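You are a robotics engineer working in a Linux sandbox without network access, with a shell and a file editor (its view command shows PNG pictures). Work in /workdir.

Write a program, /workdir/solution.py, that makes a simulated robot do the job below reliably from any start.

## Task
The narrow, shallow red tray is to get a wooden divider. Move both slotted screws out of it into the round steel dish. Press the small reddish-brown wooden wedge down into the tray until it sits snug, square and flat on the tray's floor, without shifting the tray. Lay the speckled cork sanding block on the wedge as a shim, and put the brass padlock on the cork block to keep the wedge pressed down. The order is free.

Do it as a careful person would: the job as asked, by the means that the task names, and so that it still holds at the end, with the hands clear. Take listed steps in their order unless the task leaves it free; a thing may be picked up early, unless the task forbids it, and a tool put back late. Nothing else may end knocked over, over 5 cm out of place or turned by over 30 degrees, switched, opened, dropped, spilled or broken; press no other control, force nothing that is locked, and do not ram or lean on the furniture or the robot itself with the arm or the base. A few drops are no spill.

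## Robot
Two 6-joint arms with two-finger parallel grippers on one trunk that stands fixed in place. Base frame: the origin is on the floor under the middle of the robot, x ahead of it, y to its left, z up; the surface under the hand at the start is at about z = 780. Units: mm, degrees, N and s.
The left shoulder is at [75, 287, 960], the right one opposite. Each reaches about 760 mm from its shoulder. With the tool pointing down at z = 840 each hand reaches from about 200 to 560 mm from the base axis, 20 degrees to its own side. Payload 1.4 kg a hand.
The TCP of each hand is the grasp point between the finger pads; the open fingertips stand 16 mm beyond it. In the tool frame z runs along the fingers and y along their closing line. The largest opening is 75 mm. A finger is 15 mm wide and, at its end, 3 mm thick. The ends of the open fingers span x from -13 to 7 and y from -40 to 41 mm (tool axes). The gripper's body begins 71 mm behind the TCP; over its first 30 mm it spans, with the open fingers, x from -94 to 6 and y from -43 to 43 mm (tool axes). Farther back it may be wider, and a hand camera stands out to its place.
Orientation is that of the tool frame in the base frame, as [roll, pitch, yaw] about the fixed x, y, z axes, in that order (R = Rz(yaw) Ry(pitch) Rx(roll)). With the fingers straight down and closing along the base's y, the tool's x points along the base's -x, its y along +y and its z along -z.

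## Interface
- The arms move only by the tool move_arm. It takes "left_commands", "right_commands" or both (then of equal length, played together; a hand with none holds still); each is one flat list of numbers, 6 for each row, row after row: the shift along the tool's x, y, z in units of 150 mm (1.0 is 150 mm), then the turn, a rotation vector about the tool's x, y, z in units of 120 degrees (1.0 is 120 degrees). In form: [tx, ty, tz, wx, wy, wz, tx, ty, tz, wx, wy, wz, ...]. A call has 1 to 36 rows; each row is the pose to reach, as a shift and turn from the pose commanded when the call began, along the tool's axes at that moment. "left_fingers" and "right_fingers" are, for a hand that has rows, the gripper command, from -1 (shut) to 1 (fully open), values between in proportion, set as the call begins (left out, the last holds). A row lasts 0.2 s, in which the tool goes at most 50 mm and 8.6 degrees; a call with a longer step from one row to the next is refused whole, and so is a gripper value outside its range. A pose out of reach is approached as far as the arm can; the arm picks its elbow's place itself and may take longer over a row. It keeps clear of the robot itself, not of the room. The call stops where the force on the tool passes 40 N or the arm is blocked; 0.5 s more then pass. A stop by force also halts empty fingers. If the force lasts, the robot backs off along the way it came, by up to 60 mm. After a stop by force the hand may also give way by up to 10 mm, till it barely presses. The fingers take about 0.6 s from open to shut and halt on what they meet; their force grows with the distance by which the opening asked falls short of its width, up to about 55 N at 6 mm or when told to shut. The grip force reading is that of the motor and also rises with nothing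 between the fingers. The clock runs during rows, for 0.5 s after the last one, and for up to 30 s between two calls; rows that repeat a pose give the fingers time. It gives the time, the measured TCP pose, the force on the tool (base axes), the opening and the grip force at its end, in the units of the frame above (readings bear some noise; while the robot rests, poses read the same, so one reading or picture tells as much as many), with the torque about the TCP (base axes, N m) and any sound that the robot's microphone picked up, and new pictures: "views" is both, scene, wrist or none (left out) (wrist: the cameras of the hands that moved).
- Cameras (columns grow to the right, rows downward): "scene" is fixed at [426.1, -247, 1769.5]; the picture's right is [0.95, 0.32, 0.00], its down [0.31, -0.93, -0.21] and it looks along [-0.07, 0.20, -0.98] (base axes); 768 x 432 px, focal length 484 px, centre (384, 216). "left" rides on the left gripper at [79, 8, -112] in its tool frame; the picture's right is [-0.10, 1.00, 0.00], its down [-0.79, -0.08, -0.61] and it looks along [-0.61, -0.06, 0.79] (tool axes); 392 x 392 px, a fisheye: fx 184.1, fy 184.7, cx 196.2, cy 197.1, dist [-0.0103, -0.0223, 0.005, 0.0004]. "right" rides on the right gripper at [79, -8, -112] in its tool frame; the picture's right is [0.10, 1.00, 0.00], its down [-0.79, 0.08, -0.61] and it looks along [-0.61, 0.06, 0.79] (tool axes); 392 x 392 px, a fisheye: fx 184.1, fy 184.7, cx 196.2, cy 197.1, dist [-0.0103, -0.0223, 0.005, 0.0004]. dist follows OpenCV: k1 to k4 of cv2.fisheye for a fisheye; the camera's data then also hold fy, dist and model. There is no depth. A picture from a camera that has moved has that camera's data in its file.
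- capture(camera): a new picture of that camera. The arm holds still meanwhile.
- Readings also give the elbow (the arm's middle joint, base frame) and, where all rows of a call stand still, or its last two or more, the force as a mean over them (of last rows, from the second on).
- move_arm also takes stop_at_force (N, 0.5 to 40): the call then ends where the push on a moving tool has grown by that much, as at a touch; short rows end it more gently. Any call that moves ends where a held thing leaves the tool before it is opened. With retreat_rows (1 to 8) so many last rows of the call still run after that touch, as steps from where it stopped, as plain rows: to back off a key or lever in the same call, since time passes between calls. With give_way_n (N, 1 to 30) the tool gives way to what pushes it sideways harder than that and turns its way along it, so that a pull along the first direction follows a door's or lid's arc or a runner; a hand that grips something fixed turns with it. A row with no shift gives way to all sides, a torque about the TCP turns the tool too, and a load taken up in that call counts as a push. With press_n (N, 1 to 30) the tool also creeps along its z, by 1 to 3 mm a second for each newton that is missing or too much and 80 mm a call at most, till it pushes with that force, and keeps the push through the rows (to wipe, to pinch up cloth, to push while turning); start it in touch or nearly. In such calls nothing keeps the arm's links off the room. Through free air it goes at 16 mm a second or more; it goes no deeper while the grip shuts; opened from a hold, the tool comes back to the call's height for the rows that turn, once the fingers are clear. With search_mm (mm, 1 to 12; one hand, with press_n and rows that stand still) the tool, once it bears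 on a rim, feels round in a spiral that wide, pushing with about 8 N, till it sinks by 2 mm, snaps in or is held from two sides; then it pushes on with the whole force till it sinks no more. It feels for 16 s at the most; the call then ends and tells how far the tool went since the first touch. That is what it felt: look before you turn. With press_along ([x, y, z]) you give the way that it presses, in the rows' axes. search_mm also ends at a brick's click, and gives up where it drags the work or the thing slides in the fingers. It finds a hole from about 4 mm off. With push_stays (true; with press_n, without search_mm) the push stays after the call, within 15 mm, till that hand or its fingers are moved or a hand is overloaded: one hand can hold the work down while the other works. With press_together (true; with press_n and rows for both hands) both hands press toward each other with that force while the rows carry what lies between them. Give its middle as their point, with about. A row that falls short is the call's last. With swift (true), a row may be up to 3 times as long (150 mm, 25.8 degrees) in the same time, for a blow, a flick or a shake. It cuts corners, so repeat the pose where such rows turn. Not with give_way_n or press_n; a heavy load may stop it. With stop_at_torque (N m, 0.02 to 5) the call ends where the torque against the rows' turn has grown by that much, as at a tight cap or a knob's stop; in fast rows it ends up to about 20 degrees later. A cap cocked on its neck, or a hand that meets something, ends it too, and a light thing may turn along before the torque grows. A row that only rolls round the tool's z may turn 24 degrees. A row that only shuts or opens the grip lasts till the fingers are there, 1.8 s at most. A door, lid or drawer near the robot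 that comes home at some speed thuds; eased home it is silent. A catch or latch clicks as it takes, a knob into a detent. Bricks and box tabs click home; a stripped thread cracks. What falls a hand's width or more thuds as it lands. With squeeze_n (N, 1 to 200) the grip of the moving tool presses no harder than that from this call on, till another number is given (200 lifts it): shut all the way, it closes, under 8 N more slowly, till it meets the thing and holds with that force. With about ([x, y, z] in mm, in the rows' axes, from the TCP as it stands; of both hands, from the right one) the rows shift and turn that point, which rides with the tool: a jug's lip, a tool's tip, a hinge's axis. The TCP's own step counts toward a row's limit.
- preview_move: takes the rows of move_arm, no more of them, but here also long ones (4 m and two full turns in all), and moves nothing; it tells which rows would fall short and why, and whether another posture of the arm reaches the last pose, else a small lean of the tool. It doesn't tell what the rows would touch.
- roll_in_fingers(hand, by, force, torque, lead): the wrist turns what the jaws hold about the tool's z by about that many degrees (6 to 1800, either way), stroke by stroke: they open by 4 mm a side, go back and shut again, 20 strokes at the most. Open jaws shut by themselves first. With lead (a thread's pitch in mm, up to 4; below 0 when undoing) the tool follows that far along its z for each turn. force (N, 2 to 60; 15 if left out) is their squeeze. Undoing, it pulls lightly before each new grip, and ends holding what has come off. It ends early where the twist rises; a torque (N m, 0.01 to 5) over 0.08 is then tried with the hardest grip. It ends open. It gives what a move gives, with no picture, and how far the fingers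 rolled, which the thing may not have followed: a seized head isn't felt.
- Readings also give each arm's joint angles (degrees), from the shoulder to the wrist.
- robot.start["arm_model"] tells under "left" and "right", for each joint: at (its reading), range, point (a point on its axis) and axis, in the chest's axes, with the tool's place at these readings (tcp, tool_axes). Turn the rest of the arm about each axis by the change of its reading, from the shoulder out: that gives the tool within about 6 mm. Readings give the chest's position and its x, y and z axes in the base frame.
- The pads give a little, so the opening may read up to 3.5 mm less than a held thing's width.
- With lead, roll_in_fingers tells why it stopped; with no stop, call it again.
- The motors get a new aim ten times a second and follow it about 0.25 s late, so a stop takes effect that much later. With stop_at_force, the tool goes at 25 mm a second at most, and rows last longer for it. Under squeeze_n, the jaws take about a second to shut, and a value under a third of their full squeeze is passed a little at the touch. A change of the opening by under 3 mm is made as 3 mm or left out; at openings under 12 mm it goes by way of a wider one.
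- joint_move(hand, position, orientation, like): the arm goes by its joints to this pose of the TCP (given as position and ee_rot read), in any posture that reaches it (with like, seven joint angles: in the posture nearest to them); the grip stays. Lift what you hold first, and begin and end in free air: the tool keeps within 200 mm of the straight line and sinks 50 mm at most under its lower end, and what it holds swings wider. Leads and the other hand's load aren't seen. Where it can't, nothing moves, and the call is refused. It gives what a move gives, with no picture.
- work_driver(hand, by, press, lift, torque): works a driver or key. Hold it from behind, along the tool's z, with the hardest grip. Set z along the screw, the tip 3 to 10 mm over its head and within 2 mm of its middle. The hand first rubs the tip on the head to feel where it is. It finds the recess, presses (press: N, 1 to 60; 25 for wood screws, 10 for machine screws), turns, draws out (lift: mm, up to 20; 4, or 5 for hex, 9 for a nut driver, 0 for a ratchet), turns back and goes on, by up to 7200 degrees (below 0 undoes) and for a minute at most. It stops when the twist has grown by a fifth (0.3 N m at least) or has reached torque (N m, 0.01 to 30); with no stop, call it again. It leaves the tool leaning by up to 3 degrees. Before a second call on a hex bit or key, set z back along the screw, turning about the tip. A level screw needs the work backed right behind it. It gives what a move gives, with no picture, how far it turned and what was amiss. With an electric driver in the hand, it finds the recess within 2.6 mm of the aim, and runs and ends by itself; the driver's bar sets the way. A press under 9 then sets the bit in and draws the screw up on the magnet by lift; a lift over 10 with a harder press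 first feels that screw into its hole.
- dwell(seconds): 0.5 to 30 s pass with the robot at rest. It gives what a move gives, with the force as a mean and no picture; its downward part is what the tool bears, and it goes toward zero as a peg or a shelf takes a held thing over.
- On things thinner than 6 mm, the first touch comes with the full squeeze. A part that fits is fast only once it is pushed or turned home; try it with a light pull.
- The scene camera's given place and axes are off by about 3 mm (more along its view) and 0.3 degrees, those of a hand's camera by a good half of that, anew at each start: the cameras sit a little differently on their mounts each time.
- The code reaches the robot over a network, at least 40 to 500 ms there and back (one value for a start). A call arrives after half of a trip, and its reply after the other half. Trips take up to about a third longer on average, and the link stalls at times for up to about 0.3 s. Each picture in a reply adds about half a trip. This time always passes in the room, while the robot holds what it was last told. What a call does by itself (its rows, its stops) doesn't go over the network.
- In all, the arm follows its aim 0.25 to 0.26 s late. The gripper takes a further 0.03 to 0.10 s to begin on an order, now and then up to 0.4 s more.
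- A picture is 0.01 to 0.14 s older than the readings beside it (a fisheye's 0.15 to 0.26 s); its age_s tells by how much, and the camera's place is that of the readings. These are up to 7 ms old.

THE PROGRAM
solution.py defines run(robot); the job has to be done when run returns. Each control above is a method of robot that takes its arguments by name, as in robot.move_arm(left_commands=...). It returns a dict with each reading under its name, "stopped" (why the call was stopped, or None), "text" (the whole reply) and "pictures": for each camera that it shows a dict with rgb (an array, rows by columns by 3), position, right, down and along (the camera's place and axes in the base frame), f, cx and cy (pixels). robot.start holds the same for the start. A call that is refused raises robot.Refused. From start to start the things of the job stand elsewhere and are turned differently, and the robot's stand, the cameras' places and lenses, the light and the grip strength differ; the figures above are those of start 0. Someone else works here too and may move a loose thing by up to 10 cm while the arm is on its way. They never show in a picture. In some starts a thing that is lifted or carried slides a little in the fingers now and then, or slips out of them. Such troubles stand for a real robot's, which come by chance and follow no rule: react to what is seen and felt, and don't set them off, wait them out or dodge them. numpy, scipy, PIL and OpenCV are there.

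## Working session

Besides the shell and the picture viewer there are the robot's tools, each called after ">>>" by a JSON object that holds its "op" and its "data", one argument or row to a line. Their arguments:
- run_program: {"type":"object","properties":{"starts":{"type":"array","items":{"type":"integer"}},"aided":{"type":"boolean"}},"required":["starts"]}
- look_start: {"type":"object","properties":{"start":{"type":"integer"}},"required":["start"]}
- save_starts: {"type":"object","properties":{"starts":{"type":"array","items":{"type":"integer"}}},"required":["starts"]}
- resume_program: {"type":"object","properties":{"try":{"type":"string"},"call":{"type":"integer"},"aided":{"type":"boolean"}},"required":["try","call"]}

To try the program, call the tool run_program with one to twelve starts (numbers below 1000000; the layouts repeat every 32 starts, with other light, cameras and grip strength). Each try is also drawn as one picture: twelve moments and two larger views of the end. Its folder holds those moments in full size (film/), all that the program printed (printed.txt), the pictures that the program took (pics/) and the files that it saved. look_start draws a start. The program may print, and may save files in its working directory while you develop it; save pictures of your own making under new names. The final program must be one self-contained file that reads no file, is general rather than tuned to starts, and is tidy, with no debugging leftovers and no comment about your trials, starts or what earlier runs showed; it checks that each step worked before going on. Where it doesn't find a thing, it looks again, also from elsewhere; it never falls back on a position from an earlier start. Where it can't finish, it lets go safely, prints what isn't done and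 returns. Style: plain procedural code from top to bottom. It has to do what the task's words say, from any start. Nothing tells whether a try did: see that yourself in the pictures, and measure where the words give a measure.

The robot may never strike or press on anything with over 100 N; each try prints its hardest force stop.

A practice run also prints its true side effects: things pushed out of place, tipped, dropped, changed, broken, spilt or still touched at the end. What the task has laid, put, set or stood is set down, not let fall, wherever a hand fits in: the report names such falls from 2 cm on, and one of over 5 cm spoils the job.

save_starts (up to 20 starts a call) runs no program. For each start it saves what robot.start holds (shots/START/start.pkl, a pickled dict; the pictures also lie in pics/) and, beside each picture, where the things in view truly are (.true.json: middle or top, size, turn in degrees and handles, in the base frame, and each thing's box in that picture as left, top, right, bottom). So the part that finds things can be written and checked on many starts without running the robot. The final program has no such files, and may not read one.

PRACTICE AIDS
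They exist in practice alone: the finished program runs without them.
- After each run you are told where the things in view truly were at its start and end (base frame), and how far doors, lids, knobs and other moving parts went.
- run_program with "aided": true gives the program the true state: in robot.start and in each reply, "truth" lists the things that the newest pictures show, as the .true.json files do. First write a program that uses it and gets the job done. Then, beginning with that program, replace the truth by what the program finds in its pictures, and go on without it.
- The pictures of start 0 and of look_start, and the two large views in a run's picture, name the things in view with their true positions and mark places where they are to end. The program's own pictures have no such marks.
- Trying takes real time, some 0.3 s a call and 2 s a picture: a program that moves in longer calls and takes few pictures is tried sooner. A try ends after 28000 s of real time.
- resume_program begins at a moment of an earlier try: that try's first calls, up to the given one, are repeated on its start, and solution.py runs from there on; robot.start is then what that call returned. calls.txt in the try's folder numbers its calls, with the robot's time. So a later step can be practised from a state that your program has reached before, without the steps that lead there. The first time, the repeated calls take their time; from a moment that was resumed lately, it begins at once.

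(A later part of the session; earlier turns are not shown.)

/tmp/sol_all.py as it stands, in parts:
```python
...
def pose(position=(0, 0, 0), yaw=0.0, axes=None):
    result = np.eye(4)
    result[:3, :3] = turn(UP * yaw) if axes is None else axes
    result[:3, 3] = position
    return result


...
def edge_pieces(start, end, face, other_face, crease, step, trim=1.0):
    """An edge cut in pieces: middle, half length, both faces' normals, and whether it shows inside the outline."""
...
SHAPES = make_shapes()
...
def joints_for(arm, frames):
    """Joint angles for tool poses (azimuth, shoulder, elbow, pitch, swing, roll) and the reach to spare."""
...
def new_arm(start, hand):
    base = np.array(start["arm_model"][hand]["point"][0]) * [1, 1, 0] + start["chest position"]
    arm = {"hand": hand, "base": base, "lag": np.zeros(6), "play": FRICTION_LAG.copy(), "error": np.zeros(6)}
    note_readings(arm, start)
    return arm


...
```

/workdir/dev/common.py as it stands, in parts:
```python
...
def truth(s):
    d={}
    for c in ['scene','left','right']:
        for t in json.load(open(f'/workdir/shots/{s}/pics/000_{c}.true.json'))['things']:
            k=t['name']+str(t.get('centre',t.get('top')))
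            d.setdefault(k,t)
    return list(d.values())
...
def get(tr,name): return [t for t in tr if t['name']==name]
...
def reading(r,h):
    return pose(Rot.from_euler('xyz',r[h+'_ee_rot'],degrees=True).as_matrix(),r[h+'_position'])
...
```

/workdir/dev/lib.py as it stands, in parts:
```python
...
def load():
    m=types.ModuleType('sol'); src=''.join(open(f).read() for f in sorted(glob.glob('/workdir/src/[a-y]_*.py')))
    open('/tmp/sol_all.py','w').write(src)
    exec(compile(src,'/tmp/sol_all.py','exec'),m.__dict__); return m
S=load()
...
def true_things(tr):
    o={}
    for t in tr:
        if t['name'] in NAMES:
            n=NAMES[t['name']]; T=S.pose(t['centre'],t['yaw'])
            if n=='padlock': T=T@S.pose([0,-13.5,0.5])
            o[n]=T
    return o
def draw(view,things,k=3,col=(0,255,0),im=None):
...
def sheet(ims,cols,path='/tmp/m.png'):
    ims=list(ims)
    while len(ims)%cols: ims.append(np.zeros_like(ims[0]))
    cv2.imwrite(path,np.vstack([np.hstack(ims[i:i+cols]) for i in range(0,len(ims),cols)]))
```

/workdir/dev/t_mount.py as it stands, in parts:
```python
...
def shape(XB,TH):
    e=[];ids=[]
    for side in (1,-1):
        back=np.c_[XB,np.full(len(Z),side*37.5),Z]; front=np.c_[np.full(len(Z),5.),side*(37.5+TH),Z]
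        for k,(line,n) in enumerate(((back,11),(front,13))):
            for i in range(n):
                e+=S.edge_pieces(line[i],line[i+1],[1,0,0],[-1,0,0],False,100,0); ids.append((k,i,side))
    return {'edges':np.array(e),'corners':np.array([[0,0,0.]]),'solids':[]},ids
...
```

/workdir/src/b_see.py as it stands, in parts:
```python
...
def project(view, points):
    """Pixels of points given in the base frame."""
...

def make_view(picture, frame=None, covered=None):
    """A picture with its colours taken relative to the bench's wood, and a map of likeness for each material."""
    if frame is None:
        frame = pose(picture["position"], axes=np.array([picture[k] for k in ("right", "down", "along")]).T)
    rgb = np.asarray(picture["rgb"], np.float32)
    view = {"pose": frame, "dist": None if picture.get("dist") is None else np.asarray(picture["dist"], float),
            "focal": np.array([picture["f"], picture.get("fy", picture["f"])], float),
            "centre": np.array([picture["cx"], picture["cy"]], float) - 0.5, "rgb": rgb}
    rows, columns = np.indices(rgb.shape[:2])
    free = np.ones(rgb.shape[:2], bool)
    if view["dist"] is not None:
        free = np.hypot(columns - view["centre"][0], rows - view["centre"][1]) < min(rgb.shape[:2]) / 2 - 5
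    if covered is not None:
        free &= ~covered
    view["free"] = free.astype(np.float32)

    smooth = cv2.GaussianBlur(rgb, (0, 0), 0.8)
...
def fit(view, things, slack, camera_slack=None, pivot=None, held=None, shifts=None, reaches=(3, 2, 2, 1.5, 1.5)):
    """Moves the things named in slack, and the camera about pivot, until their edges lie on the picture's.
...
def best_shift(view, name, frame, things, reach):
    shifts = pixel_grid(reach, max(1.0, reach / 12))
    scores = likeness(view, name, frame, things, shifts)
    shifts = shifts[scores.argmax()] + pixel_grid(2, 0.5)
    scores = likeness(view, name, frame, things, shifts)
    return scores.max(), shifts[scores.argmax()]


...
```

```bash
cd /workdir; cat > src/d_hand.py <<'E'


# ---------------------------------------------------------------- the hands' cameras

# Sections of a finger in the tool frame: z, x of its back edge, thickness.
FINGER = np.array([[16, -4.5, 3.2], [14, -5.6, 4.0], [10, -9.5, 4.5], [6, -12.7, 5.3], [2.5, -16.2, 5.9],
                   [-2.5, -19.5, 6.8], [-7, -22.1, 7.5], [-11, -24.7, 8.7], [-15, -26.9, 10.2], [-19.5, -29.9, 12.2],
                   [-24, -33.1, 14.0], [-28, -35.4, 15.8], [-36, -40, 19.1], [-44, -44.6, 22.5], [-56, -52, 26], [-71, -60, 27]])
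FINGER_FRONT = 5.0


def finger_corners(gap, side):
    """For each section of one finger its corners: inner back, inner front, outer front, outer back."""
    z, back, thick = FINGER.T
    front, inner = np.full(len(z), FINGER_FRONT), np.full(len(z), gap / 2)
    return np.stack([np.c_[x, side * y, z] for x, y in
                     ((back, inner), (front, inner), (front, inner + thick), (back, inner + 0.3 * thick))], 1)


def open_fingers():
    edges = []
    for side in (1, -1):
        corners = finger_corners(75, side)
        for line in (corners[:12, 0], corners[:14, 2]):
            for start, end in zip(line, line[1:]):
                edges += edge_pieces(start, end, [1, 0, 0], [-1, 0, 0], False, 100, 0)
    return {"edges": np.array(edges), "corners": np.zeros((1, 3)), "solids": []}


SHAPES["fingers"] = open_fingers()


def camera_mount(picture, tool):
    """Where the camera sits on the tool, from the outline of the open fingers in its picture."""
    view = fit(make_view(picture), {"fingers": tool}, {"fingers": np.zeros(6)}, np.array([2, 2, 2, 0.2, 0.2, 0.2]),
               reaches=(4, 3, 2, 1.5, 1.5))[0]
    return np.linalg.inv(tool) @ view["pose"]


def hand_view(picture, tool, mount, gap):
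    """The view of a hand's camera, with the hand's own parts masked."""
    lens = lens_of(picture, mount)
    covered = np.zeros(np.shape(picture["rgb"])[:2], np.uint8)
    for side in (1, -1):
        pixels = project(lens, finger_corners(gap, side))
        for near, far in zip(pixels, pixels[1:]):
            cv2.fillConvexPoly(covered, cv2.convexHull(np.vstack([near, far]).round().astype(np.int32)), 1)
    covered[int(project(lens, [-5, 0, -58])[1]):] = 1
    return make_view(picture, tool @ mount, cv2.dilate(covered, np.ones((3, 3))) > 0)
E
python - <<'E'
import re
p='/workdir/src/b_see.py'; s=open(p).read()
old=s[s.index('def make_view'):s.index('    rows, columns = np.indices')]
new='''def lens_of(picture, frame=None):
    if frame is None:
        frame = pose(picture["position"], axes=np.array([picture[k] for k in ("right", "down", "along")]).T)
    return {"pose": frame, "dist": None if picture.get("dist") is None else np.asarray(picture["dist"], float),
            "focal": np.array([picture["f"], picture.get("fy", picture["f"])], float),
            "centre": np.array([picture["cx"], picture["cy"]], float) - 0.5}


def make_view(picture, frame=None, covered=None):
    """A picture with its colours taken relative to the bench's wood, and a map of likeness for each material."""
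    view = lens_of(picture, frame)
    rgb = view["rgb"] = np.asarray(picture["rgb"], np.float32)
'''
open(p,'w').write(s.replace(old,new))
E
cd dev; cat > t_err.py <<'E'
from lib import *
OUT=[]
for s in [1,3,12,20,24,30]:
    st,L=pickle.load(open(f'../runs/005_start{s}/log.pkl','rb')); ims=[]
    for h in ('right','left'):
        a=S.new_arm(st,h); M=None; last=None
        for e in L:
            if e.get('hand')!=h or h not in e['r'].get('pictures',{}): continue
            r=e['r']; p=r['pictures'][h]; T=reading(r,h); tt=true_things(r['truth'])
            if M is None: M=S.camera_mount(p,T); print(s,h,'mount',M[:3,3]); continue
            v=S.hand_view(p,T,M,r[h+'_finger_gap'])
            sh={}
            for n in tt:
                sc,d=S.best_shift(v,n,tt[n],tt,20)
                if sc>.5: sh[n]=d
            v2,pl,ch,met=S.fit(v,tt,{n:.3*S.FLAT for n in tt},np.array([8,8,8,4,4,4.]),pivot=T[:3,3],shifts=sh,reaches=(4,3,2,2,1.5,1.5))
            q=S.joints_for(a,T)[0][0]
            print(f"{e['tag'][:5]:5s}",'err',np.round(ch,1),'q',np.round(q,0),' '.join(f'{n[:3]}{m[0]:.2f}/{m[1]}' for n,m in met.items() if m[1]),list(sh))
            OUT.append((s,h,e['tag'],q,T,ch,e['lag']))
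            v2['rgb']=v2['rgb']*(0.7+0.3*v2['free'][...,None]); ims.append(draw(v2,pl,2)[:520])
    sheet(ims[:2]+ims[3:24:2][:10],3,f'/tmp/e{s}.png')
pickle.dump(OUT,open('err.pkl','wb'))
E
python t_err.py | cut -c1-210 | head -90
```

```text
1 right mount [  80.14   -9.13 -112.32]
wood  err [-0.6 -6.9  0.2 -1.2  2.3 -0.1] q [29. 43. 55. 68. -0. -2.] dis0.90/20 wed0.98/40 cor0.44/28 pad0.96/26 tra0.61/18 ['dish', 'wedge', 'padlock', 'tray']
wood  err [-1.5 -5.9  0.1 -1.1  2.1 -0.1] q [29. 44. 59. 63. -1. -2.] dis0.78/10 wed0.98/40 cor0.29/26 pad0.96/26 tra0.61/18 ['dish', 'wedge', 'padlock', 'tray']
wood  err [-1.2 -5.8 -0.4 -1.2  2.2 -0.1] q [29. 46. 62. 59. -1. -2.] dis0.00/5 wed0.93/40 cor0.36/23 pad0.88/26 tra0.61/18 ['dish', 'wedge', 'padlock', 'tray']
sandi err [-0.3 -1.4  1.8  0.3  3.1  0.2] q [12. 38. 61. 76. 12. 63.] wed0.98/38 cor0.50/32 tra0.82/50 ['wedge', 'tray']
sandi err [-1.  -0.4  1.2 -0.2  2.4  0.1] q [12. 39. 66. 69. 13. 63.] wed0.85/33 cor0.43/30 tra0.66/44 ['wedge', 'tray']
sandi err [-1.6  0.6 -0.6 -1.7  1.3 -0.8] q [12. 41. 68. 65. 12. 63.] wed0.84/20 cor0.57/26 tra0.84/37 ['wedge', 'tray']
red s err [-2.1 -9.  -4.8 -0.6  3.1 -0. ] q [22. 62. 26. 55.  1.  1.] dis0.92/24 tra1.00/50 ['dish', 'tray']
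red s err [-3.3 -7.6 -5.7 -0.5  2.8  0.5] q [22. 62. 35. 47.  0.  1.] dis0.75/20 tra1.00/48 ['dish', 'tray']
red s err [-2.3 -9.  -5.5 -0.4  2.8  0.2] q [22. 63. 37. 44.  1.  0.] dis0.78/18 tra1.00/45 ['dish', 'tray']
fine  err [-3.4 -6.  -5.4 -0.5  2.7  0.5] q [22. 64. 35. 45.  1.  1.] dis0.78/19 tra1.00/45 ['dish', 'tray']
fine  err [-2.  -9.3 -5.1 -0.4  2.8  0.2] q [22. 64. 33. 46.  1.  0.] dis0.65/20 tra1.00/47 ['dish', 'tray']
fine  err [-4.1 -6.3 -6.6 -0.4  3.1  0.1] q [22. 62. 39. 42. -0.  0.] dis0.69/16 tra1.00/39 ['dish', 'tray']
1 left mount [  80.7     6.5  -112.19]
padlo err [-4.4 -3.9  4.8 -1.  -2.1  2.5] q [-27.  45.  53.  81.   0.  -2.] dis1.00/11 wed0.94/27 cor0.62/21 pad0.92/26 tra0.00/14 ['dish', 'wedge', 'cork', 'padlock', 'tray']
padlo err [-4.4 -2.4  6.4 -0.7 -1.7  2.8] q [-27.  46.  57.  76.   0.  -3.] dis1.00/5 wed0.99/20 cor0.87/15 pad0.92/26 tra0.60/5 ['dish', 'wedge', 'cork', 'padlock']
padlo err [-4.5 -3.2  5.7 -0.9 -0.9  2.6] q [-27.  48.  59.  72.  -0.  -3.] wed0.97/17 cor0.96/14 pad0.94/26 ['wedge', 'cork', 'padlock']
steel err [-5.6 -1.9  6.6 -2.3 -1.8 -0. ] q [-22.  60.  28.  56.  -2.  -3.] dis1.00/24 cor0.71/7 tra0.68/50 ['dish', 'tray']
steel err [-3.2 -1.4  6.2 -2.5 -2.  -0.7] q [-22.  60.  35.  49.  -2.  -3.] dis0.79/24 cor0.19/7 tra0.76/50 ['dish', 'tray']
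steel err [-3.6  0.1  7.2 -2.1 -1.6 -0.2] q [-22.  61.  37.  45.  -2.  -3.] dis0.91/23 cor0.10/6 tra0.67/46 ['dish', 'tray']
3 right mount [  79.64   -7.8  -113.21]
wood  err [ 0.8 -6.9  2.6 -4.2  2.8  1.2] q [ 21.   2. 113.  52.  -1.  -2.] wed0.94/50 cor0.57/21 pad0.91/17 tra0.91/45 ['wedge', 'padlock', 'tray']
wood  err [ 0.  -6.   3.3 -4.3  2.9  1.4] q [ 20.   5. 117.  45.  -1.  -2.] wed0.91/50 cor0.46/17 pad1.00/12 tra1.00/30 ['wedge', 'padlock', 'tray']
wood  err [-0.1 -7.7  2.8 -4.3  2.9  1.1] q [ 21.   8. 120.  39.  -1.  -2.] wed0.92/49 cor0.43/15 pad1.00/8 tra1.00/18 ['wedge', 'padlock', 'tray']
sandi err [-3.8  0.5 -1.  -3.1  2.1  1.7] q [ 5. 21. 87. 66. 12. 63.] wed0.86/36 cor0.44/32 tra1.00/31 ['wedge', 'tray']
sandi err [-3.1 -1.6 -0.6 -3.1  2.2  1.4] q [ 5. 23. 92. 59. 12. 63.] wed0.85/32 cor0.46/29 tra1.00/28 ['wedge', 'tray']
sandi err [-2.6 -0.6 -0.6 -2.8  2.7  1.6] q [ 5. 25. 94. 55. 12. 63.] wed0.91/30 cor0.47/25 tra1.00/25 ['wedge', 'tray']
red s err [-1.5 -6.1 -1.5 -3.2  2.1  1.3] q [21. 58. 28. 84.  5. 27.] dis1.00/15 cor0.62/17 tra0.98/46 ['dish', 'cork', 'tray']
red s err [-3.1 -3.9 -1.4 -2.7  1.8  1.8] q [20. 58. 35. 77.  5. 27.] dis0.77/13 cor0.64/15 tra0.98/43 ['dish', 'tray']
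red s err [-1.8 -6.  -1.5 -2.9  2.1  1.5] q [21. 59. 39. 73.  5. 27.] dis0.83/12 cor0.60/13 tra0.98/41 ['dish', 'tray']
fine  err [-2.3 -4.2 -1.3 -2.8  1.9  1.7] q [20. 60. 36. 75.  4. 26.] dis0.75/12 cor0.68/13 tra0.98/42 ['dish', 'tray']
fine  err [-1.8 -6.4 -2.4 -3.   2.2  1.3] q [20. 57. 42. 70.  5. 27.] dis0.92/12 cor0.44/13 tra0.98/41 ['dish', 'tray']
fine  err [-1.6 -6.4 -1.4 -2.9  2.   1.3] q [20. 58. 38. 72.  5. 27.] dis0.82/11 cor0.71/11 tra0.98/43 ['dish', 'tray']
3 left mount [  78.92    6.02 -110.94]
padlo err [-3.9 -4.7  0.1 -1.3 -1.  -0.4] q [-46.  41.  59.  72.  -5. -32.] dis1.00/11 wed0.93/48 cor0.63/24 pad0.68/26 tra0.62/39 ['dish', 'wedge', 'cork', 'padlock', 'tray']
padlo err [-3.1 -4.  -0.  -1.3 -0.9 -0.3] q [-46.  42.  63.  66.  -6. -32.] dis1.00/10 wed0.97/48 cor0.62/22 pad0.64/26 tra0.82/34 ['dish', 'wedge', 'cork', 'padlock', 'tray']
padlo err [-4.1 -4.4 -0.  -1.2 -0.4 -0.5] q [-46.  44.  65.  62.  -6. -32.] dis0.89/9 wed0.98/48 cor0.60/21 pad0.65/26 tra1.00/17 ['dish', 'wedge', 'cork', 'padlock', 'tray']
steel err [-3.3 -4.8  2.7 -0.8 -2.1 -0. ] q [-31.  53.  36.  85.   9.  54.] dis1.00/24 cor1.00/13 pad0.81/26 tra0.76/33 ['dish', 'cork', 'padlock', 'tray']
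steel err [-1.3 -2.6  2.2 -0.9 -1.9  0. ] q [-32.  54.  42.  78.   9.  54.] dis1.00/22 cor1.00/6 pad0.77/26 tra0.76/33 ['dish', 'cork', 'padlock', 'tray']
steel err [-2.1 -4.1  1.7 -0.4 -1.6 -0.5] q [-31.  55.  44.  75.   9.  54.] dis1.00/18 pad0.78/18 tra0.76/25 ['dish', 'padlock', 'tray']
red s err [-5.1  2.1  1.2 -2.  -2.  -0.8] q [-42.  64.  23.  53.   1.   1.] cor0.58/32 tra1.00/50 ['cork', 'tray']
red s err [-4.1  1.4  1.3 -1.7 -2.  -0.8] q [-42.  63.  31.  46.   0.   1.] cor0.58/32 tra1.00/50 ['cork', 'tray']
red s err [-5.2 -0.4  1.8 -1.5 -1.8 -0.7] q [-42.  65.  34.  41.   1.   1.] cor0.68/32 tra1.00/47 ['tray']
fine  err [-5.4 -0.4  0.8 -1.4 -1.7 -0.7] q [-41.  64.  34.  41.   2.   1.] cor0.48/32 tra1.00/49 ['tray']
fine  err [-3.2  1.6  1.4 -1.5 -2.  -0.3] q [-42.  66.  32.  43.   1.  -0.] cor0.60/32 tra1.00/47 ['tray']
fine  err [-5.8 -0.7  0.8 -1.3 -1.9 -0.8] q [-42.  64.  36.  41.   1.   1.] cor0.63/32 tra1.00/47 ['cork', 'tray']
12 right mount [  79.86   -6.44 -113.51]
wood  err [  1.1 -13.4  -4.2  -2.9   4.7   0.9] q [27. 36. 66. 64. -1. -2.] dis0.75/8 wed0.86/48 cor0.82/12 pad0.96/26 tra0.69/36 ['dish', 'wedge', 'padlock', 'tray']
wood  err [  1.2 -12.8  -3.8  -3.1   4.6   0.7] q [27. 38. 70. 58. -1. -2.] dis0.59/5 wed0.78/49 cor0.83/10 pad0.81/26 tra0.58/36 ['dish', 'wedge', 'padlock', 'tray']
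wood  err [  1.2 -12.7  -3.9  -3.3   5.3   0.8] q [27. 40. 73. 54. -1. -2.] wed0.67/49 cor0.94/7 pad0.69/26 tra0.73/26 ['wedge', 'padlock', 'tray']
sandi err [-5.8  1.1 -1.7  1.5  3.6  1. ] q [-1. 26. 80. 68. 12. 63.] wed0.72/31 cor0.71/30 ['wedge']
sandi err [-4.5 -0.2 -1.8  1.9  3.3  1.1] q [-1. 28. 84. 62. 12. 63.] wed0.69/24 cor0.62/28 ['wedge']
sandi err [-3.5  2.5 -1.8  0.6  4.6  1. ] q [-1. 30. 86. 58. 12. 63.] wed0.88/23 cor0.60/26 ['wedge']
red s err [ -5.8 -15.8  -9.1  -3.    3.2   0.2] q [26. 59. 27. 71. -2. -5.] dis0.92/24 pad0.67/12 tra1.00/48 ['dish', 'padlock', 'tray']
red s err [ -4.9 -12.4 -10.4  -2.8   3.5   0.6] q [25. 59. 35. 64. -2. -4.] dis0.87/24 pad0.78/9 tra0.98/42 ['dish', 'padlock', 'tray']
red s err [ -3.  -14.9 -10.   -3.    3.6   0.7] q [26. 60. 38. 60. -2. -4.] dis0.88/20 pad0.00/3 tra0.97/40 ['dish', 'tray']
fine  err [ -3.6 -13.   -9.9  -3.    3.5   0.8] q [25. 58. 39. 59. -2. -4.] dis0.89/24 tra0.98/42 ['dish', 'tray']
fine  err [ -3.5 -12.7 -10.1  -2.9   3.6   0.9] q [25. 59. 41. 58. -3. -5.] dis0.86/19 pad0.17/6 tra0.97/40 ['dish', 'tray']
fine  err [ -2.3 -15.2  -9.8  -2.7   3.5   0.7] q [26. 59. 38. 61. -1. -4.] dis0.84/20 pad0.17/6 tra0.97/39 ['dish', 'padlock', 'tray']
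12 left mount [  80.66    9.07 -113.09]
padlo err [-3.4 -6.2  4.7 -0.9 -3.4 -1.6] q [-39.  41.  58.  76.   2.  19.] dis1.00/16 wed0.90/23 pad0.95/26 tra0.77/22 ['dish', 'wedge', 'padlock', 'tray']
padlo err [-3.2 -7.5  5.6 -0.5 -3.  -1.8] q [-39.  43.  63.  70.   2.  20.] dis1.00/14 wed0.73/16 pad0.83/26 tra0.83/12 ['dish', 'wedge', 'padlock', 'tray']
padlo err [-3.3 -7.6  6.1 -0.2 -2.7 -1.8] q [-38.  44.  65.  66.   2.  20.] dis1.00/12 wed0.83/6 pad0.86/26 tra0.67/6 ['dish', 'padlock']
steel err [-0.2 -8.2  6.8  1.6 -3.5 -2.4] q [-19.  51.  39.  89.   5.  83.] dis1.00/24 pad0.54/3 tra0.84/19 ['dish', 'tray']
steel err [-0.6 -5.2  7.1  1.4 -4.  -1.9] q [-19.  52.  45.  83.   5.  84.] dis1.00/20 pad0.15/2 tra0.78/9 ['dish']
steel err [-1.  -6.4  7.3  1.  -4.1 -2.7] q [-19.  53.  49.  78.   5.  83.] dis1.00/19 pad1.00/1 tra0.72/5 ['dish']
red s err [-11.2  -4.   10.5   0.   -4.3   0.4] q [-36.  63.  23.  58.   1.   1.] wed0.82/39 cor0.63/32 tra1.00/50 ['wedge', 'cork', 'tray']
red s err [ -7.3 -10.9   6.4  -5.3  -6.8  -2.3] q [-36.  63.  32.  50.   1.   1.] wed0.46/39 cor0.33/32 tra0.50/50 ['wedge', 'cork', 'tray']
red s err [ -6.4 -15.1   8.7  -3.   -6.6  -2. ] q [-36.  64.  34.  47.   1.   1.] wed0.55/40 cor0.28/32 tra0.49/50 ['wedge', 'cork', 'tray']
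fine  err [-5.7 -5.5  7.3 -1.6 -3.5 -1.7] q [-36.  63.  37.  44.   1.   0.] wed0.60/41 cor0.44/32 tra0.66/48 ['wedge', 'cork', 'tray']
fine  err [ -4.7 -14.2   7.5  -4.4  -5.8  -3.9] q [-36.  64.  33.  47.   1.   1.] wed0.51/39 cor0.32/32 tra0.24/50 ['wedge', 'cork', 'tray']
fine  err [ -6.8 -11.1   7.7  -2.4  -5.6  -1.2] q [-36.  64.  35.  46.   1.   1.] wed0.72/39 cor0.27/32 tra0.54/50 ['wedge', 'cork', 'tray']
20 right mount [  80.79   -9.23 -113.14]
wood  err [-2.2 -3.4  1.8 -1.7 -0.3  1.1] q [30. 26. 81. 59. -0. -2.] wed0.90/49 cor0.59/32 pad0.92/26 tra0.79/38 ['wedge', 'padlock', 'tray']
wood  err [-1.8 -3.8  2.9 -2.   0.2  0. ] q [30. 28. 86. 52. -0. -2.] wed0.86/49 cor0.19/32 pad0.76/26 tra1.00/20 ['wedge', 'padlock', 'tray']
wood  err [-1.1 -3.8  1.7 -1.1 -0.4  0.7] q [30. 30. 88. 48. -1. -2.] wed0.80/49 cor0.32/29 pad0.73/26 tra0.74/19 ['wedge', 'padlock', 'tray']
sandi err [-0.1 -2.3 -0.7  1.4  2.1  1.5] q [ 9. 28. 76. 70. 12. 63.] wed0.90/26 cor0.53/32 ['wedge']
sandi err [-0.3 -2.8 -1.   0.5  3.2  0.8] q [ 9. 30. 80. 63. 13. 63.] wed0.91/23 cor0.42/32 ['wedge']
sandi err [-1.6 -1.  -1.   0.7  3.2  1. ] q [ 9. 32. 83. 59. 12. 63.] wed0.87/21 cor0.38/30 ['wedge']
red s err [-0.1 -3.3  0.6 -1.6 -0.9  0.7] q [39. 60. 23. 87.  5. 27.] dis0.88/24 wed0.95/51 cor0.91/14 pad0.78/17 tra1.00/50 ['dish', 'wedge', 'cork', 'padlock', 'tray']
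red s err [-1.5 -1.8  0.4 -1.7 -0.9  1. ] q [39. 59. 33. 79.  5. 27.] dis0.92/24 wed0.86/51 cor0.80/12 pad0.89/16 tra0.98/46 ['dish', 'wedge', 'cork', 'padlock', 'tray']
red s err [ 0.1 -3.6  0.5 -1.7 -1.   0.9] q [39. 59. 37. 74.  5. 27.] dis0.91/22 wed0.81/51 cor0.87/8 pad0.74/15 tra0.98/43 ['dish', 'wedge', 'padlock', 'tray']
fine  err [-0.8 -2.   1.1 -1.7 -1.2  1. ] q [38. 60. 36. 74.  4. 26.] dis0.82/22 wed0.94/48 cor0.84/7 pad0.69/13 tra0.98/43 ['dish', 'wedge', 'padlock', 'tray']
fine  err [ 0.1 -4.1  0.5 -1.6 -0.9  0.8] q [39. 58. 39. 72.  5. 27.] dis0.91/22 wed0.82/48 cor0.82/6 pad0.69/13 tra0.98/42 ['dish', 'wedge', 'padlock', 'tray']
fine  err [ 0.7 -4.2  1.1 -1.6 -1.1  0.7] q [39. 59. 38. 72.  5. 27.] dis0.75/24 wed0.85/44 cor0.99/5 pad0.83/13 tra0.98/45 ['dish', 'wedge', 'padlock', 'tray']
20 left mount [  76.63    6.67 -109.02]
padlo err [ 3.5  4.6 -0.2  3.7 -0.5 -1.3] q [-46.  33.  71.  67.  -6. -32.] dis1.00/24 wed0.91/17 cor0.75/14 pad0.82/26 tra0.85/40 ['dish', 'wedge', 'cork', 'padlock', 'tray']
padlo err [ 1.6  4.5 -0.2  3.4 -1.3 -1.5] q [-46.  35.  75.  61.  -5. -31.] dis1.00/19 cor0.87/10 pad0.91/26 tra0.67/33 ['dish', 'padlock', 'tray']
padlo err [ 2.2  6.2  0.3  3.3 -1.2 -1.4] q [-46.  37.  77.  57.  -6. -32.] dis1.00/17 cor0.96/6 pad0.83/26 tra0.67/30 ['dish', 'padlock', 'tray']
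steel err [-1.2 -0.8  2.5  2.5  0.2 -1.6] q [-5. 38. 61. 74.  9. 54.] dis1.00/24 pad0.87/26 ['dish', 'padlock']Exception ignored on flushing sys.stdout:
BrokenPipeError: [Errno 32] Broken pipe
```

```bash
cd /workdir/dev; python t_err.py > /tmp/err.txt; echo done
```

```text
done
```

View /tmp/e12.png

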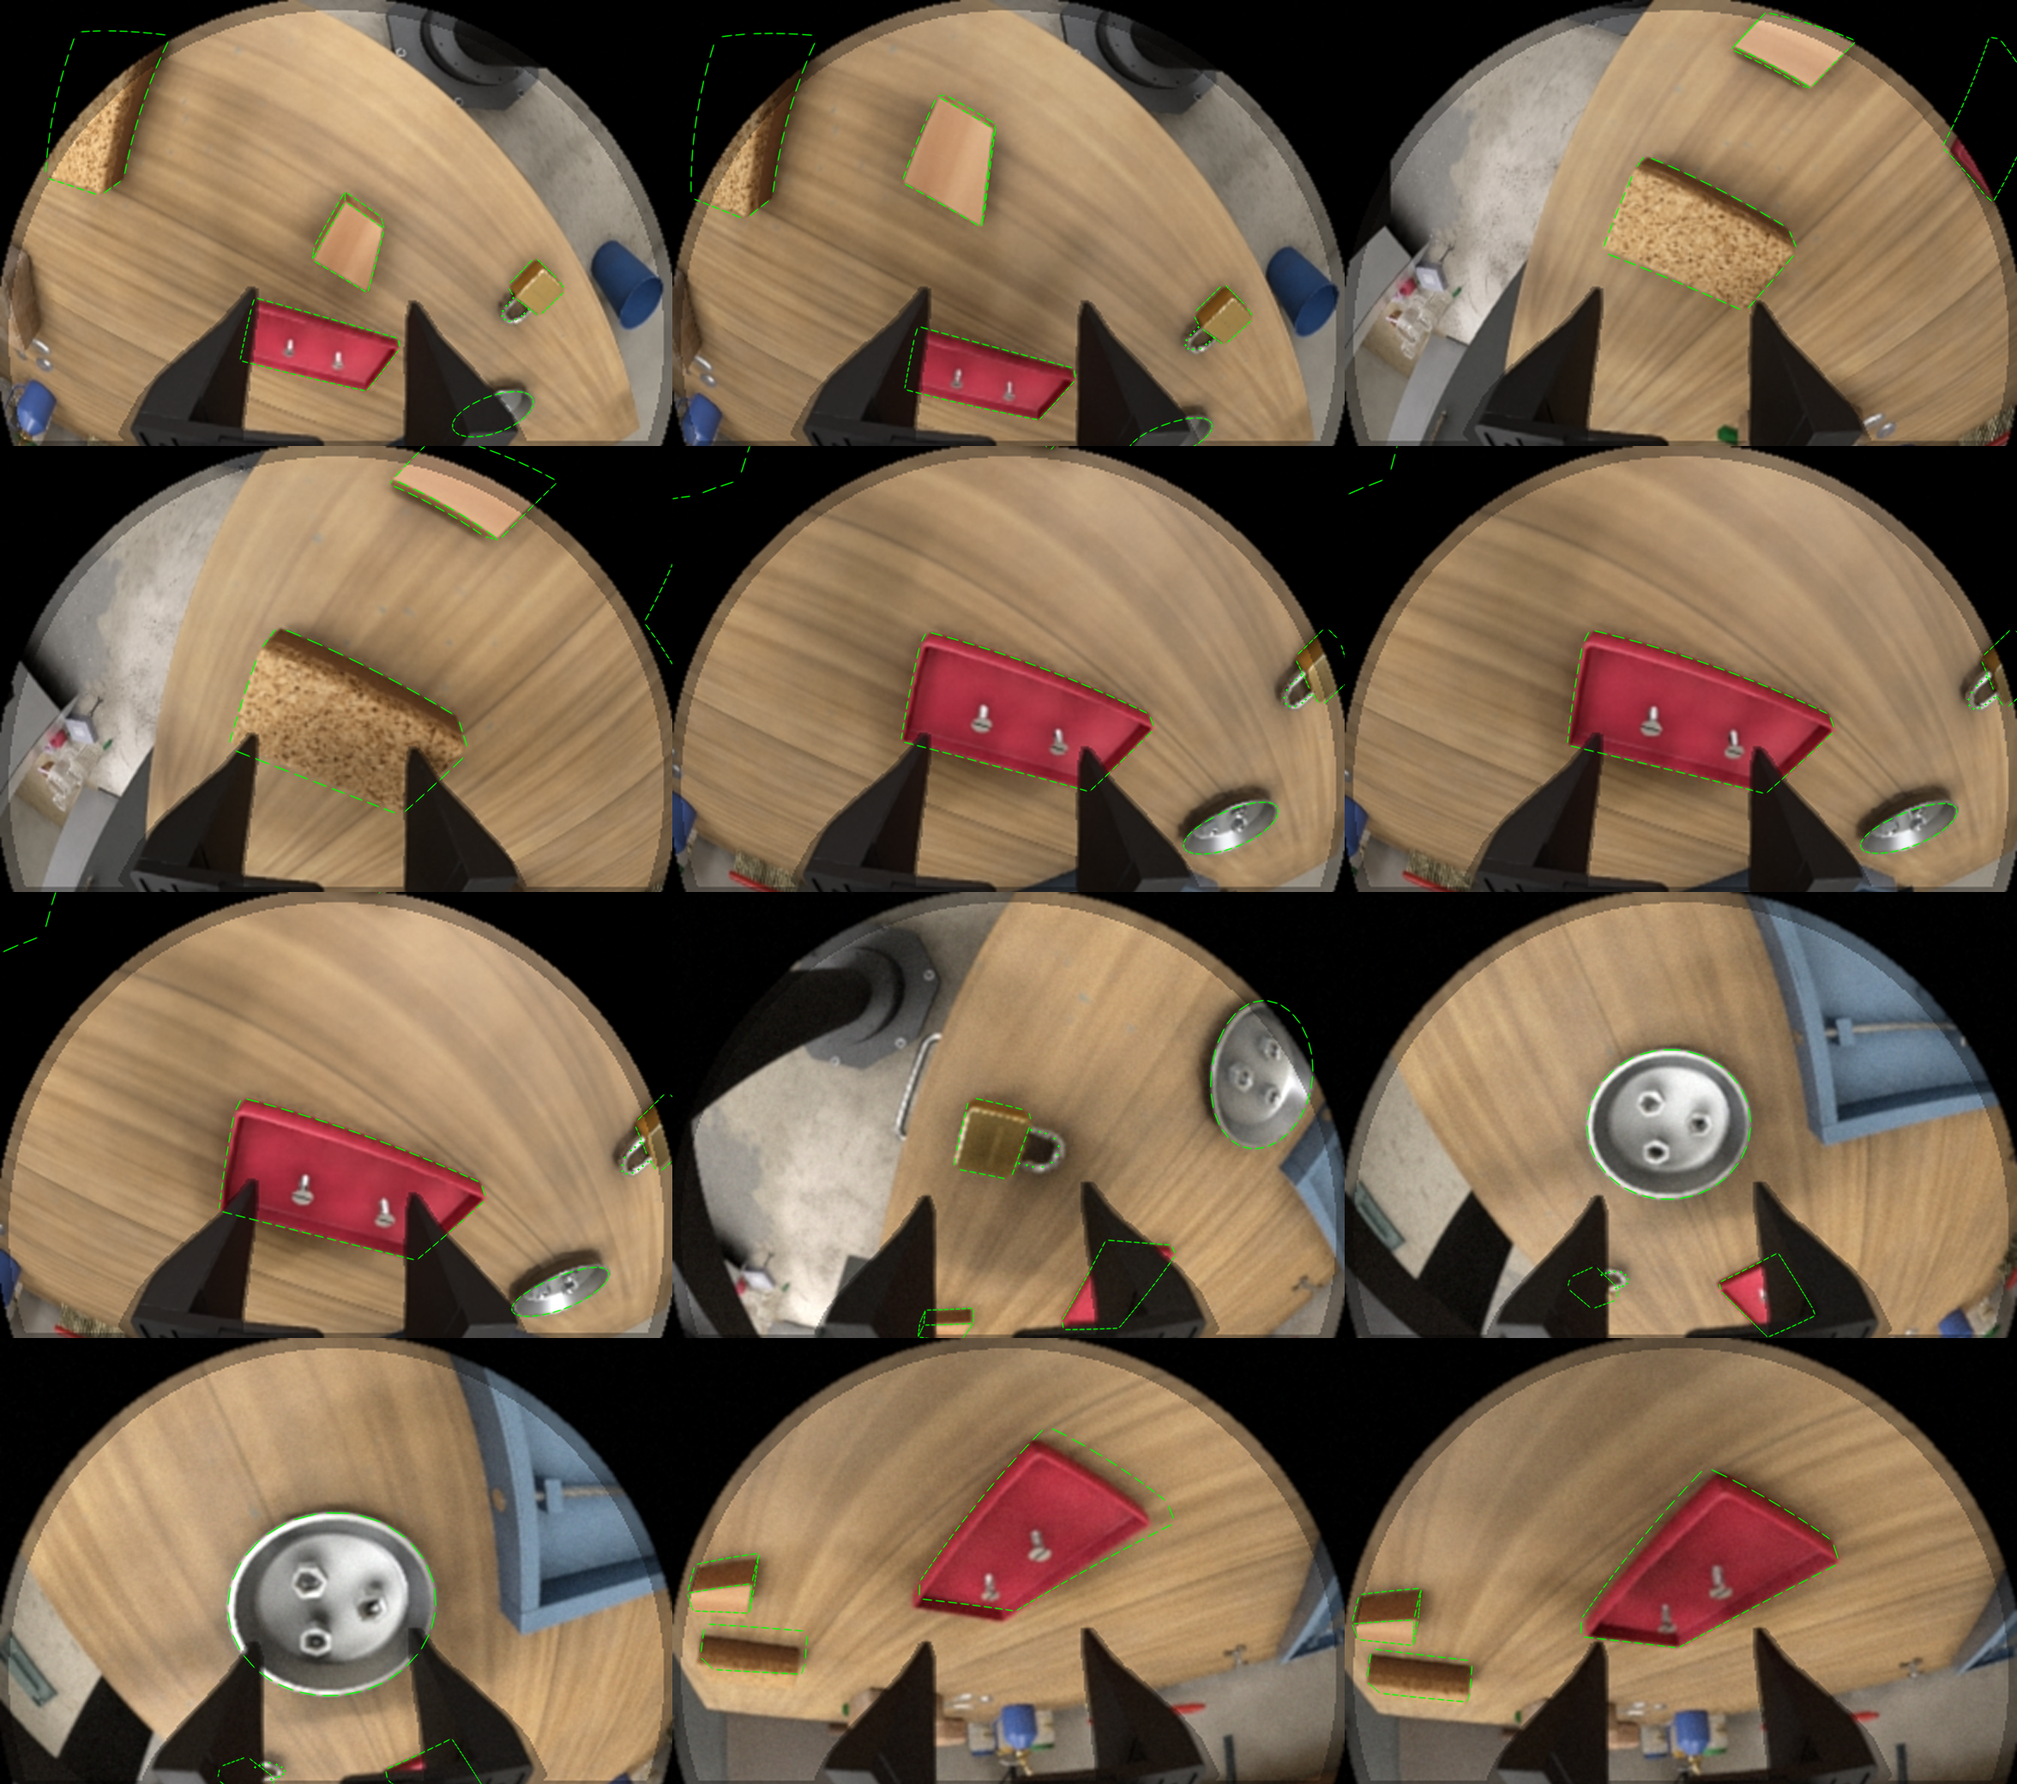

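```bash
cd /workdir/dev; cat > t_crop.py <<'E'
from lib import *
ims=[]
for s in [1,3,12,20,24,30]:
    st,L=pickle.load(open(f'../runs/005_start{s}/log.pkl','rb'))
    for tag,n in (('sanding block','cork'),('padlock','padlock')):
        es=[e for e in L if e['tag']==tag]
        if not es: continue
        e=es[1]; p=e['r']['pictures'][e['hand']]; v=S.make_view(p); tt=true_things(e['r']['truth'])
        u,w=S.project(v,tt[n][:3,3]).astype(int); r=85 if n=='cork' else 50
        ims.append(cv2.resize(p['rgb'][max(w-r*3//4,0):w+r*3//4,u-r:u+r,::-1],(480,360),interpolation=cv2.INTER_CUBIC))
sheet(ims,4)
E
python t_crop.py
```

```text
(no output)
```

View /tmp/m.png

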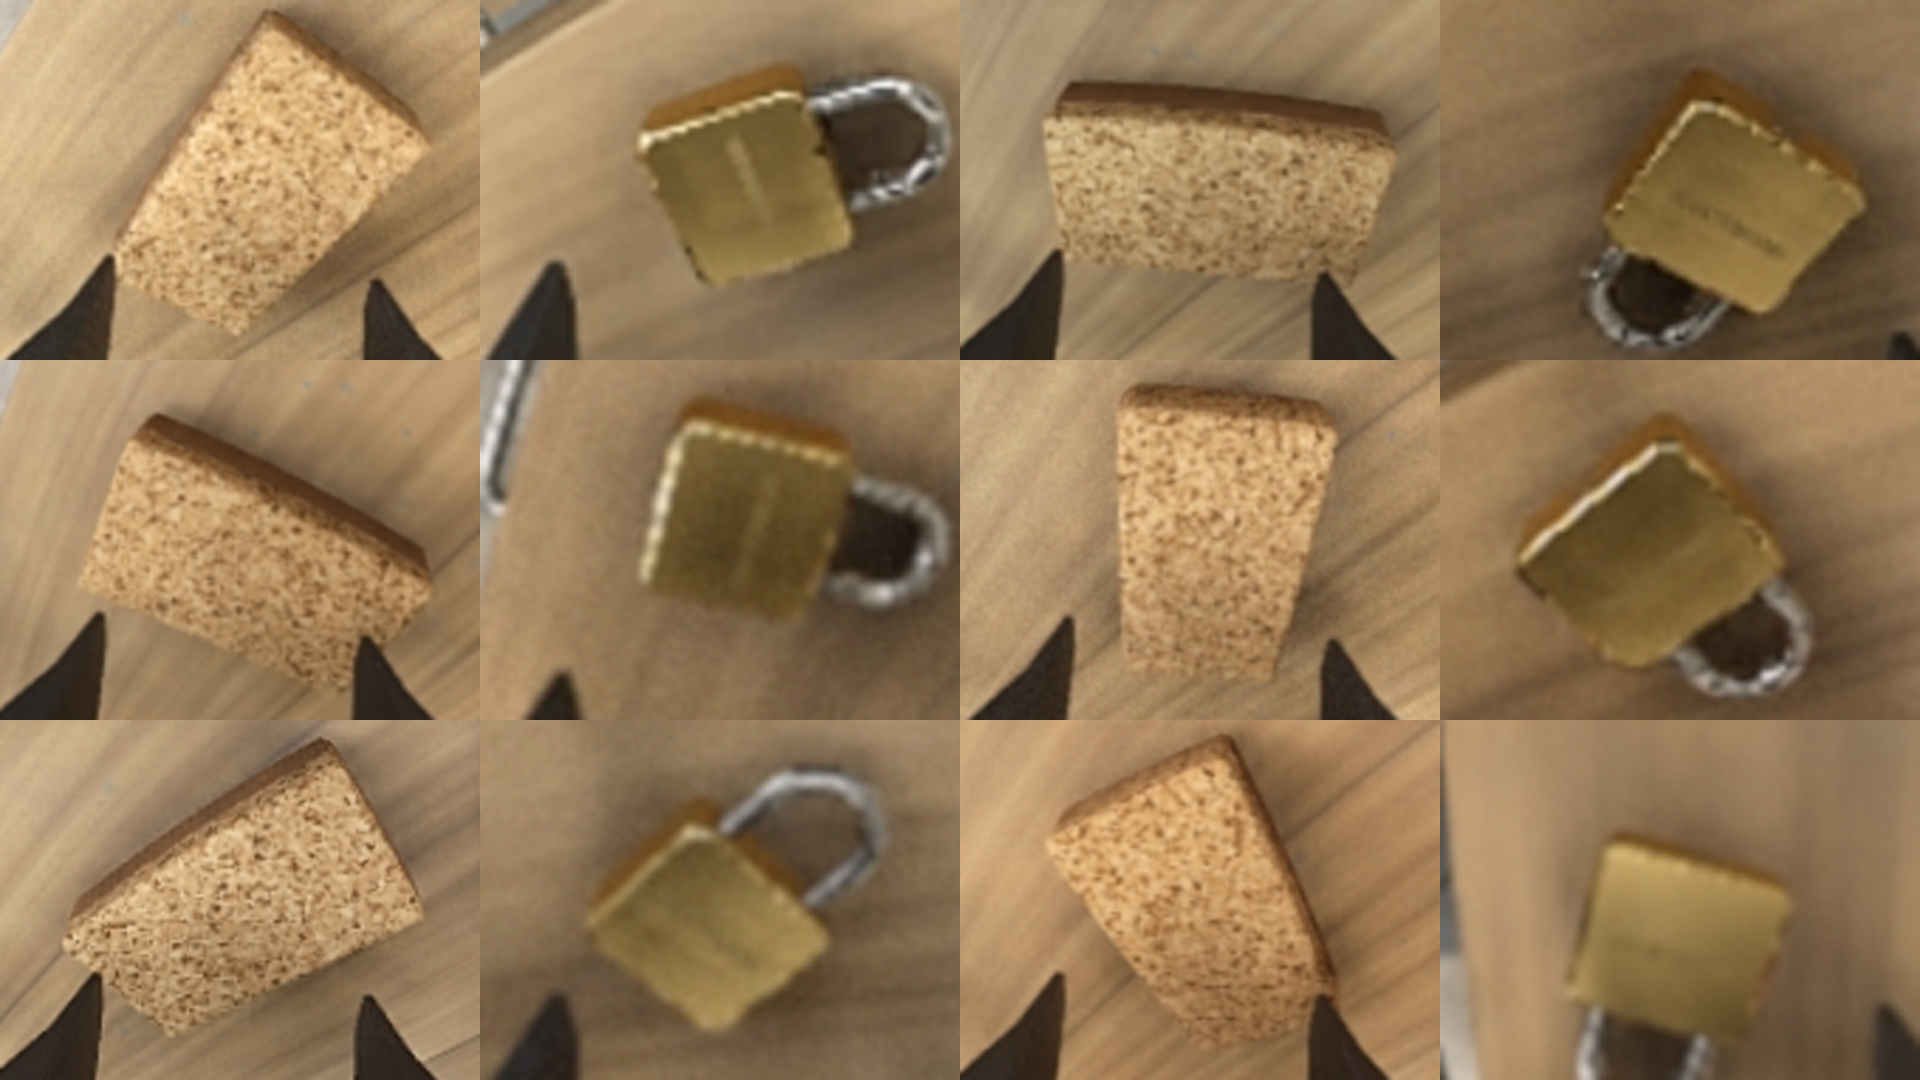

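```bash
cd /workdir/dev; cat > t_spk.py <<'E'
from lib import *
def speckle(v):
    L=np.log(v['rgb'].mean(-1)+20); L=cv2.GaussianBlur(L,(0,0),0.7)
    gy,gx=np.gradient(L); 
    g=np.hypot(gx,gy); k=np.minimum(1,0.05/(g+1e-6)); gx*=k; gy*=k
    a,b,c=[cv2.GaussianBlur(x,(0,0),1.8) for x in (gx*gx,gx*gy,gy*gy)]
    return np.sqrt(np.maximum((a+c)/2-np.sqrt((a-c)**2/4+b*b),0))
ims=[]
def add(v,c,r):
    sp=speckle(v); u,w=S.project(v,c).astype(int)
    med=np.median(sp[max(w-r,0):w+r,max(u-2*r,0):u+2*r]); print(round(med,4),round(np.median(sp[w-5:w+5,u-5:u+5]),4),end=' | ')
    def cr(x):
        x=cv2.copyMakeBorder(x,200,200,200,200,cv2.BORDER_CONSTANT); return cv2.resize(x[w+200-r*3//4:w+200+r*3//4,u+200-r:u+200+r],(240,180),interpolation=cv2.INTER_LINEAR)
    g=lambda x:np.repeat((np.clip(x,0,1)*255).astype(np.uint8)[...,None],3,2)
    ims.append(np.hstack([cr(v['rgb'][:,:,::-1].astype(np.uint8)),cr(g(sp/0.025)),cr(g(v['like']['cork']))]))
for s in [1,3,12,20,24,30]:
    st,L=pickle.load(open(f'../runs/005_start{s}/log.pkl','rb'))
    e=[e for e in L if e['tag']=='sanding block'][0]; v=S.make_view(e['r']['pictures'][e['hand']]); add(v,true_things(e['r']['truth'])['cork'][:3,3],100)
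for s in [0,1,2,3,4,5,10,24,27,8]:
    add(S.make_view(start(s)['pictures']['scene']),true_things(truth(s))['cork'][:3,3],60)
sheet(ims,2)
E
python t_spk.py
```

```text
0.0068 0.0215 | 0.0051 0.0245 | 0.005 0.0223 | 0.0071 0.0224 | 0.0057 0.0232 | 0.0052 0.0227 | 0.0072 0.021 | 0.0043 0.0234 | 0.0085 0.0231 | 0.0055 0.0253 | 0.007 0.0185 | 0.0058 0.0252 | 0.0051 0.0272 | 0.0076 0.0242 | 0.0041 0.0252 | 0.0059 0.0225 | 
```

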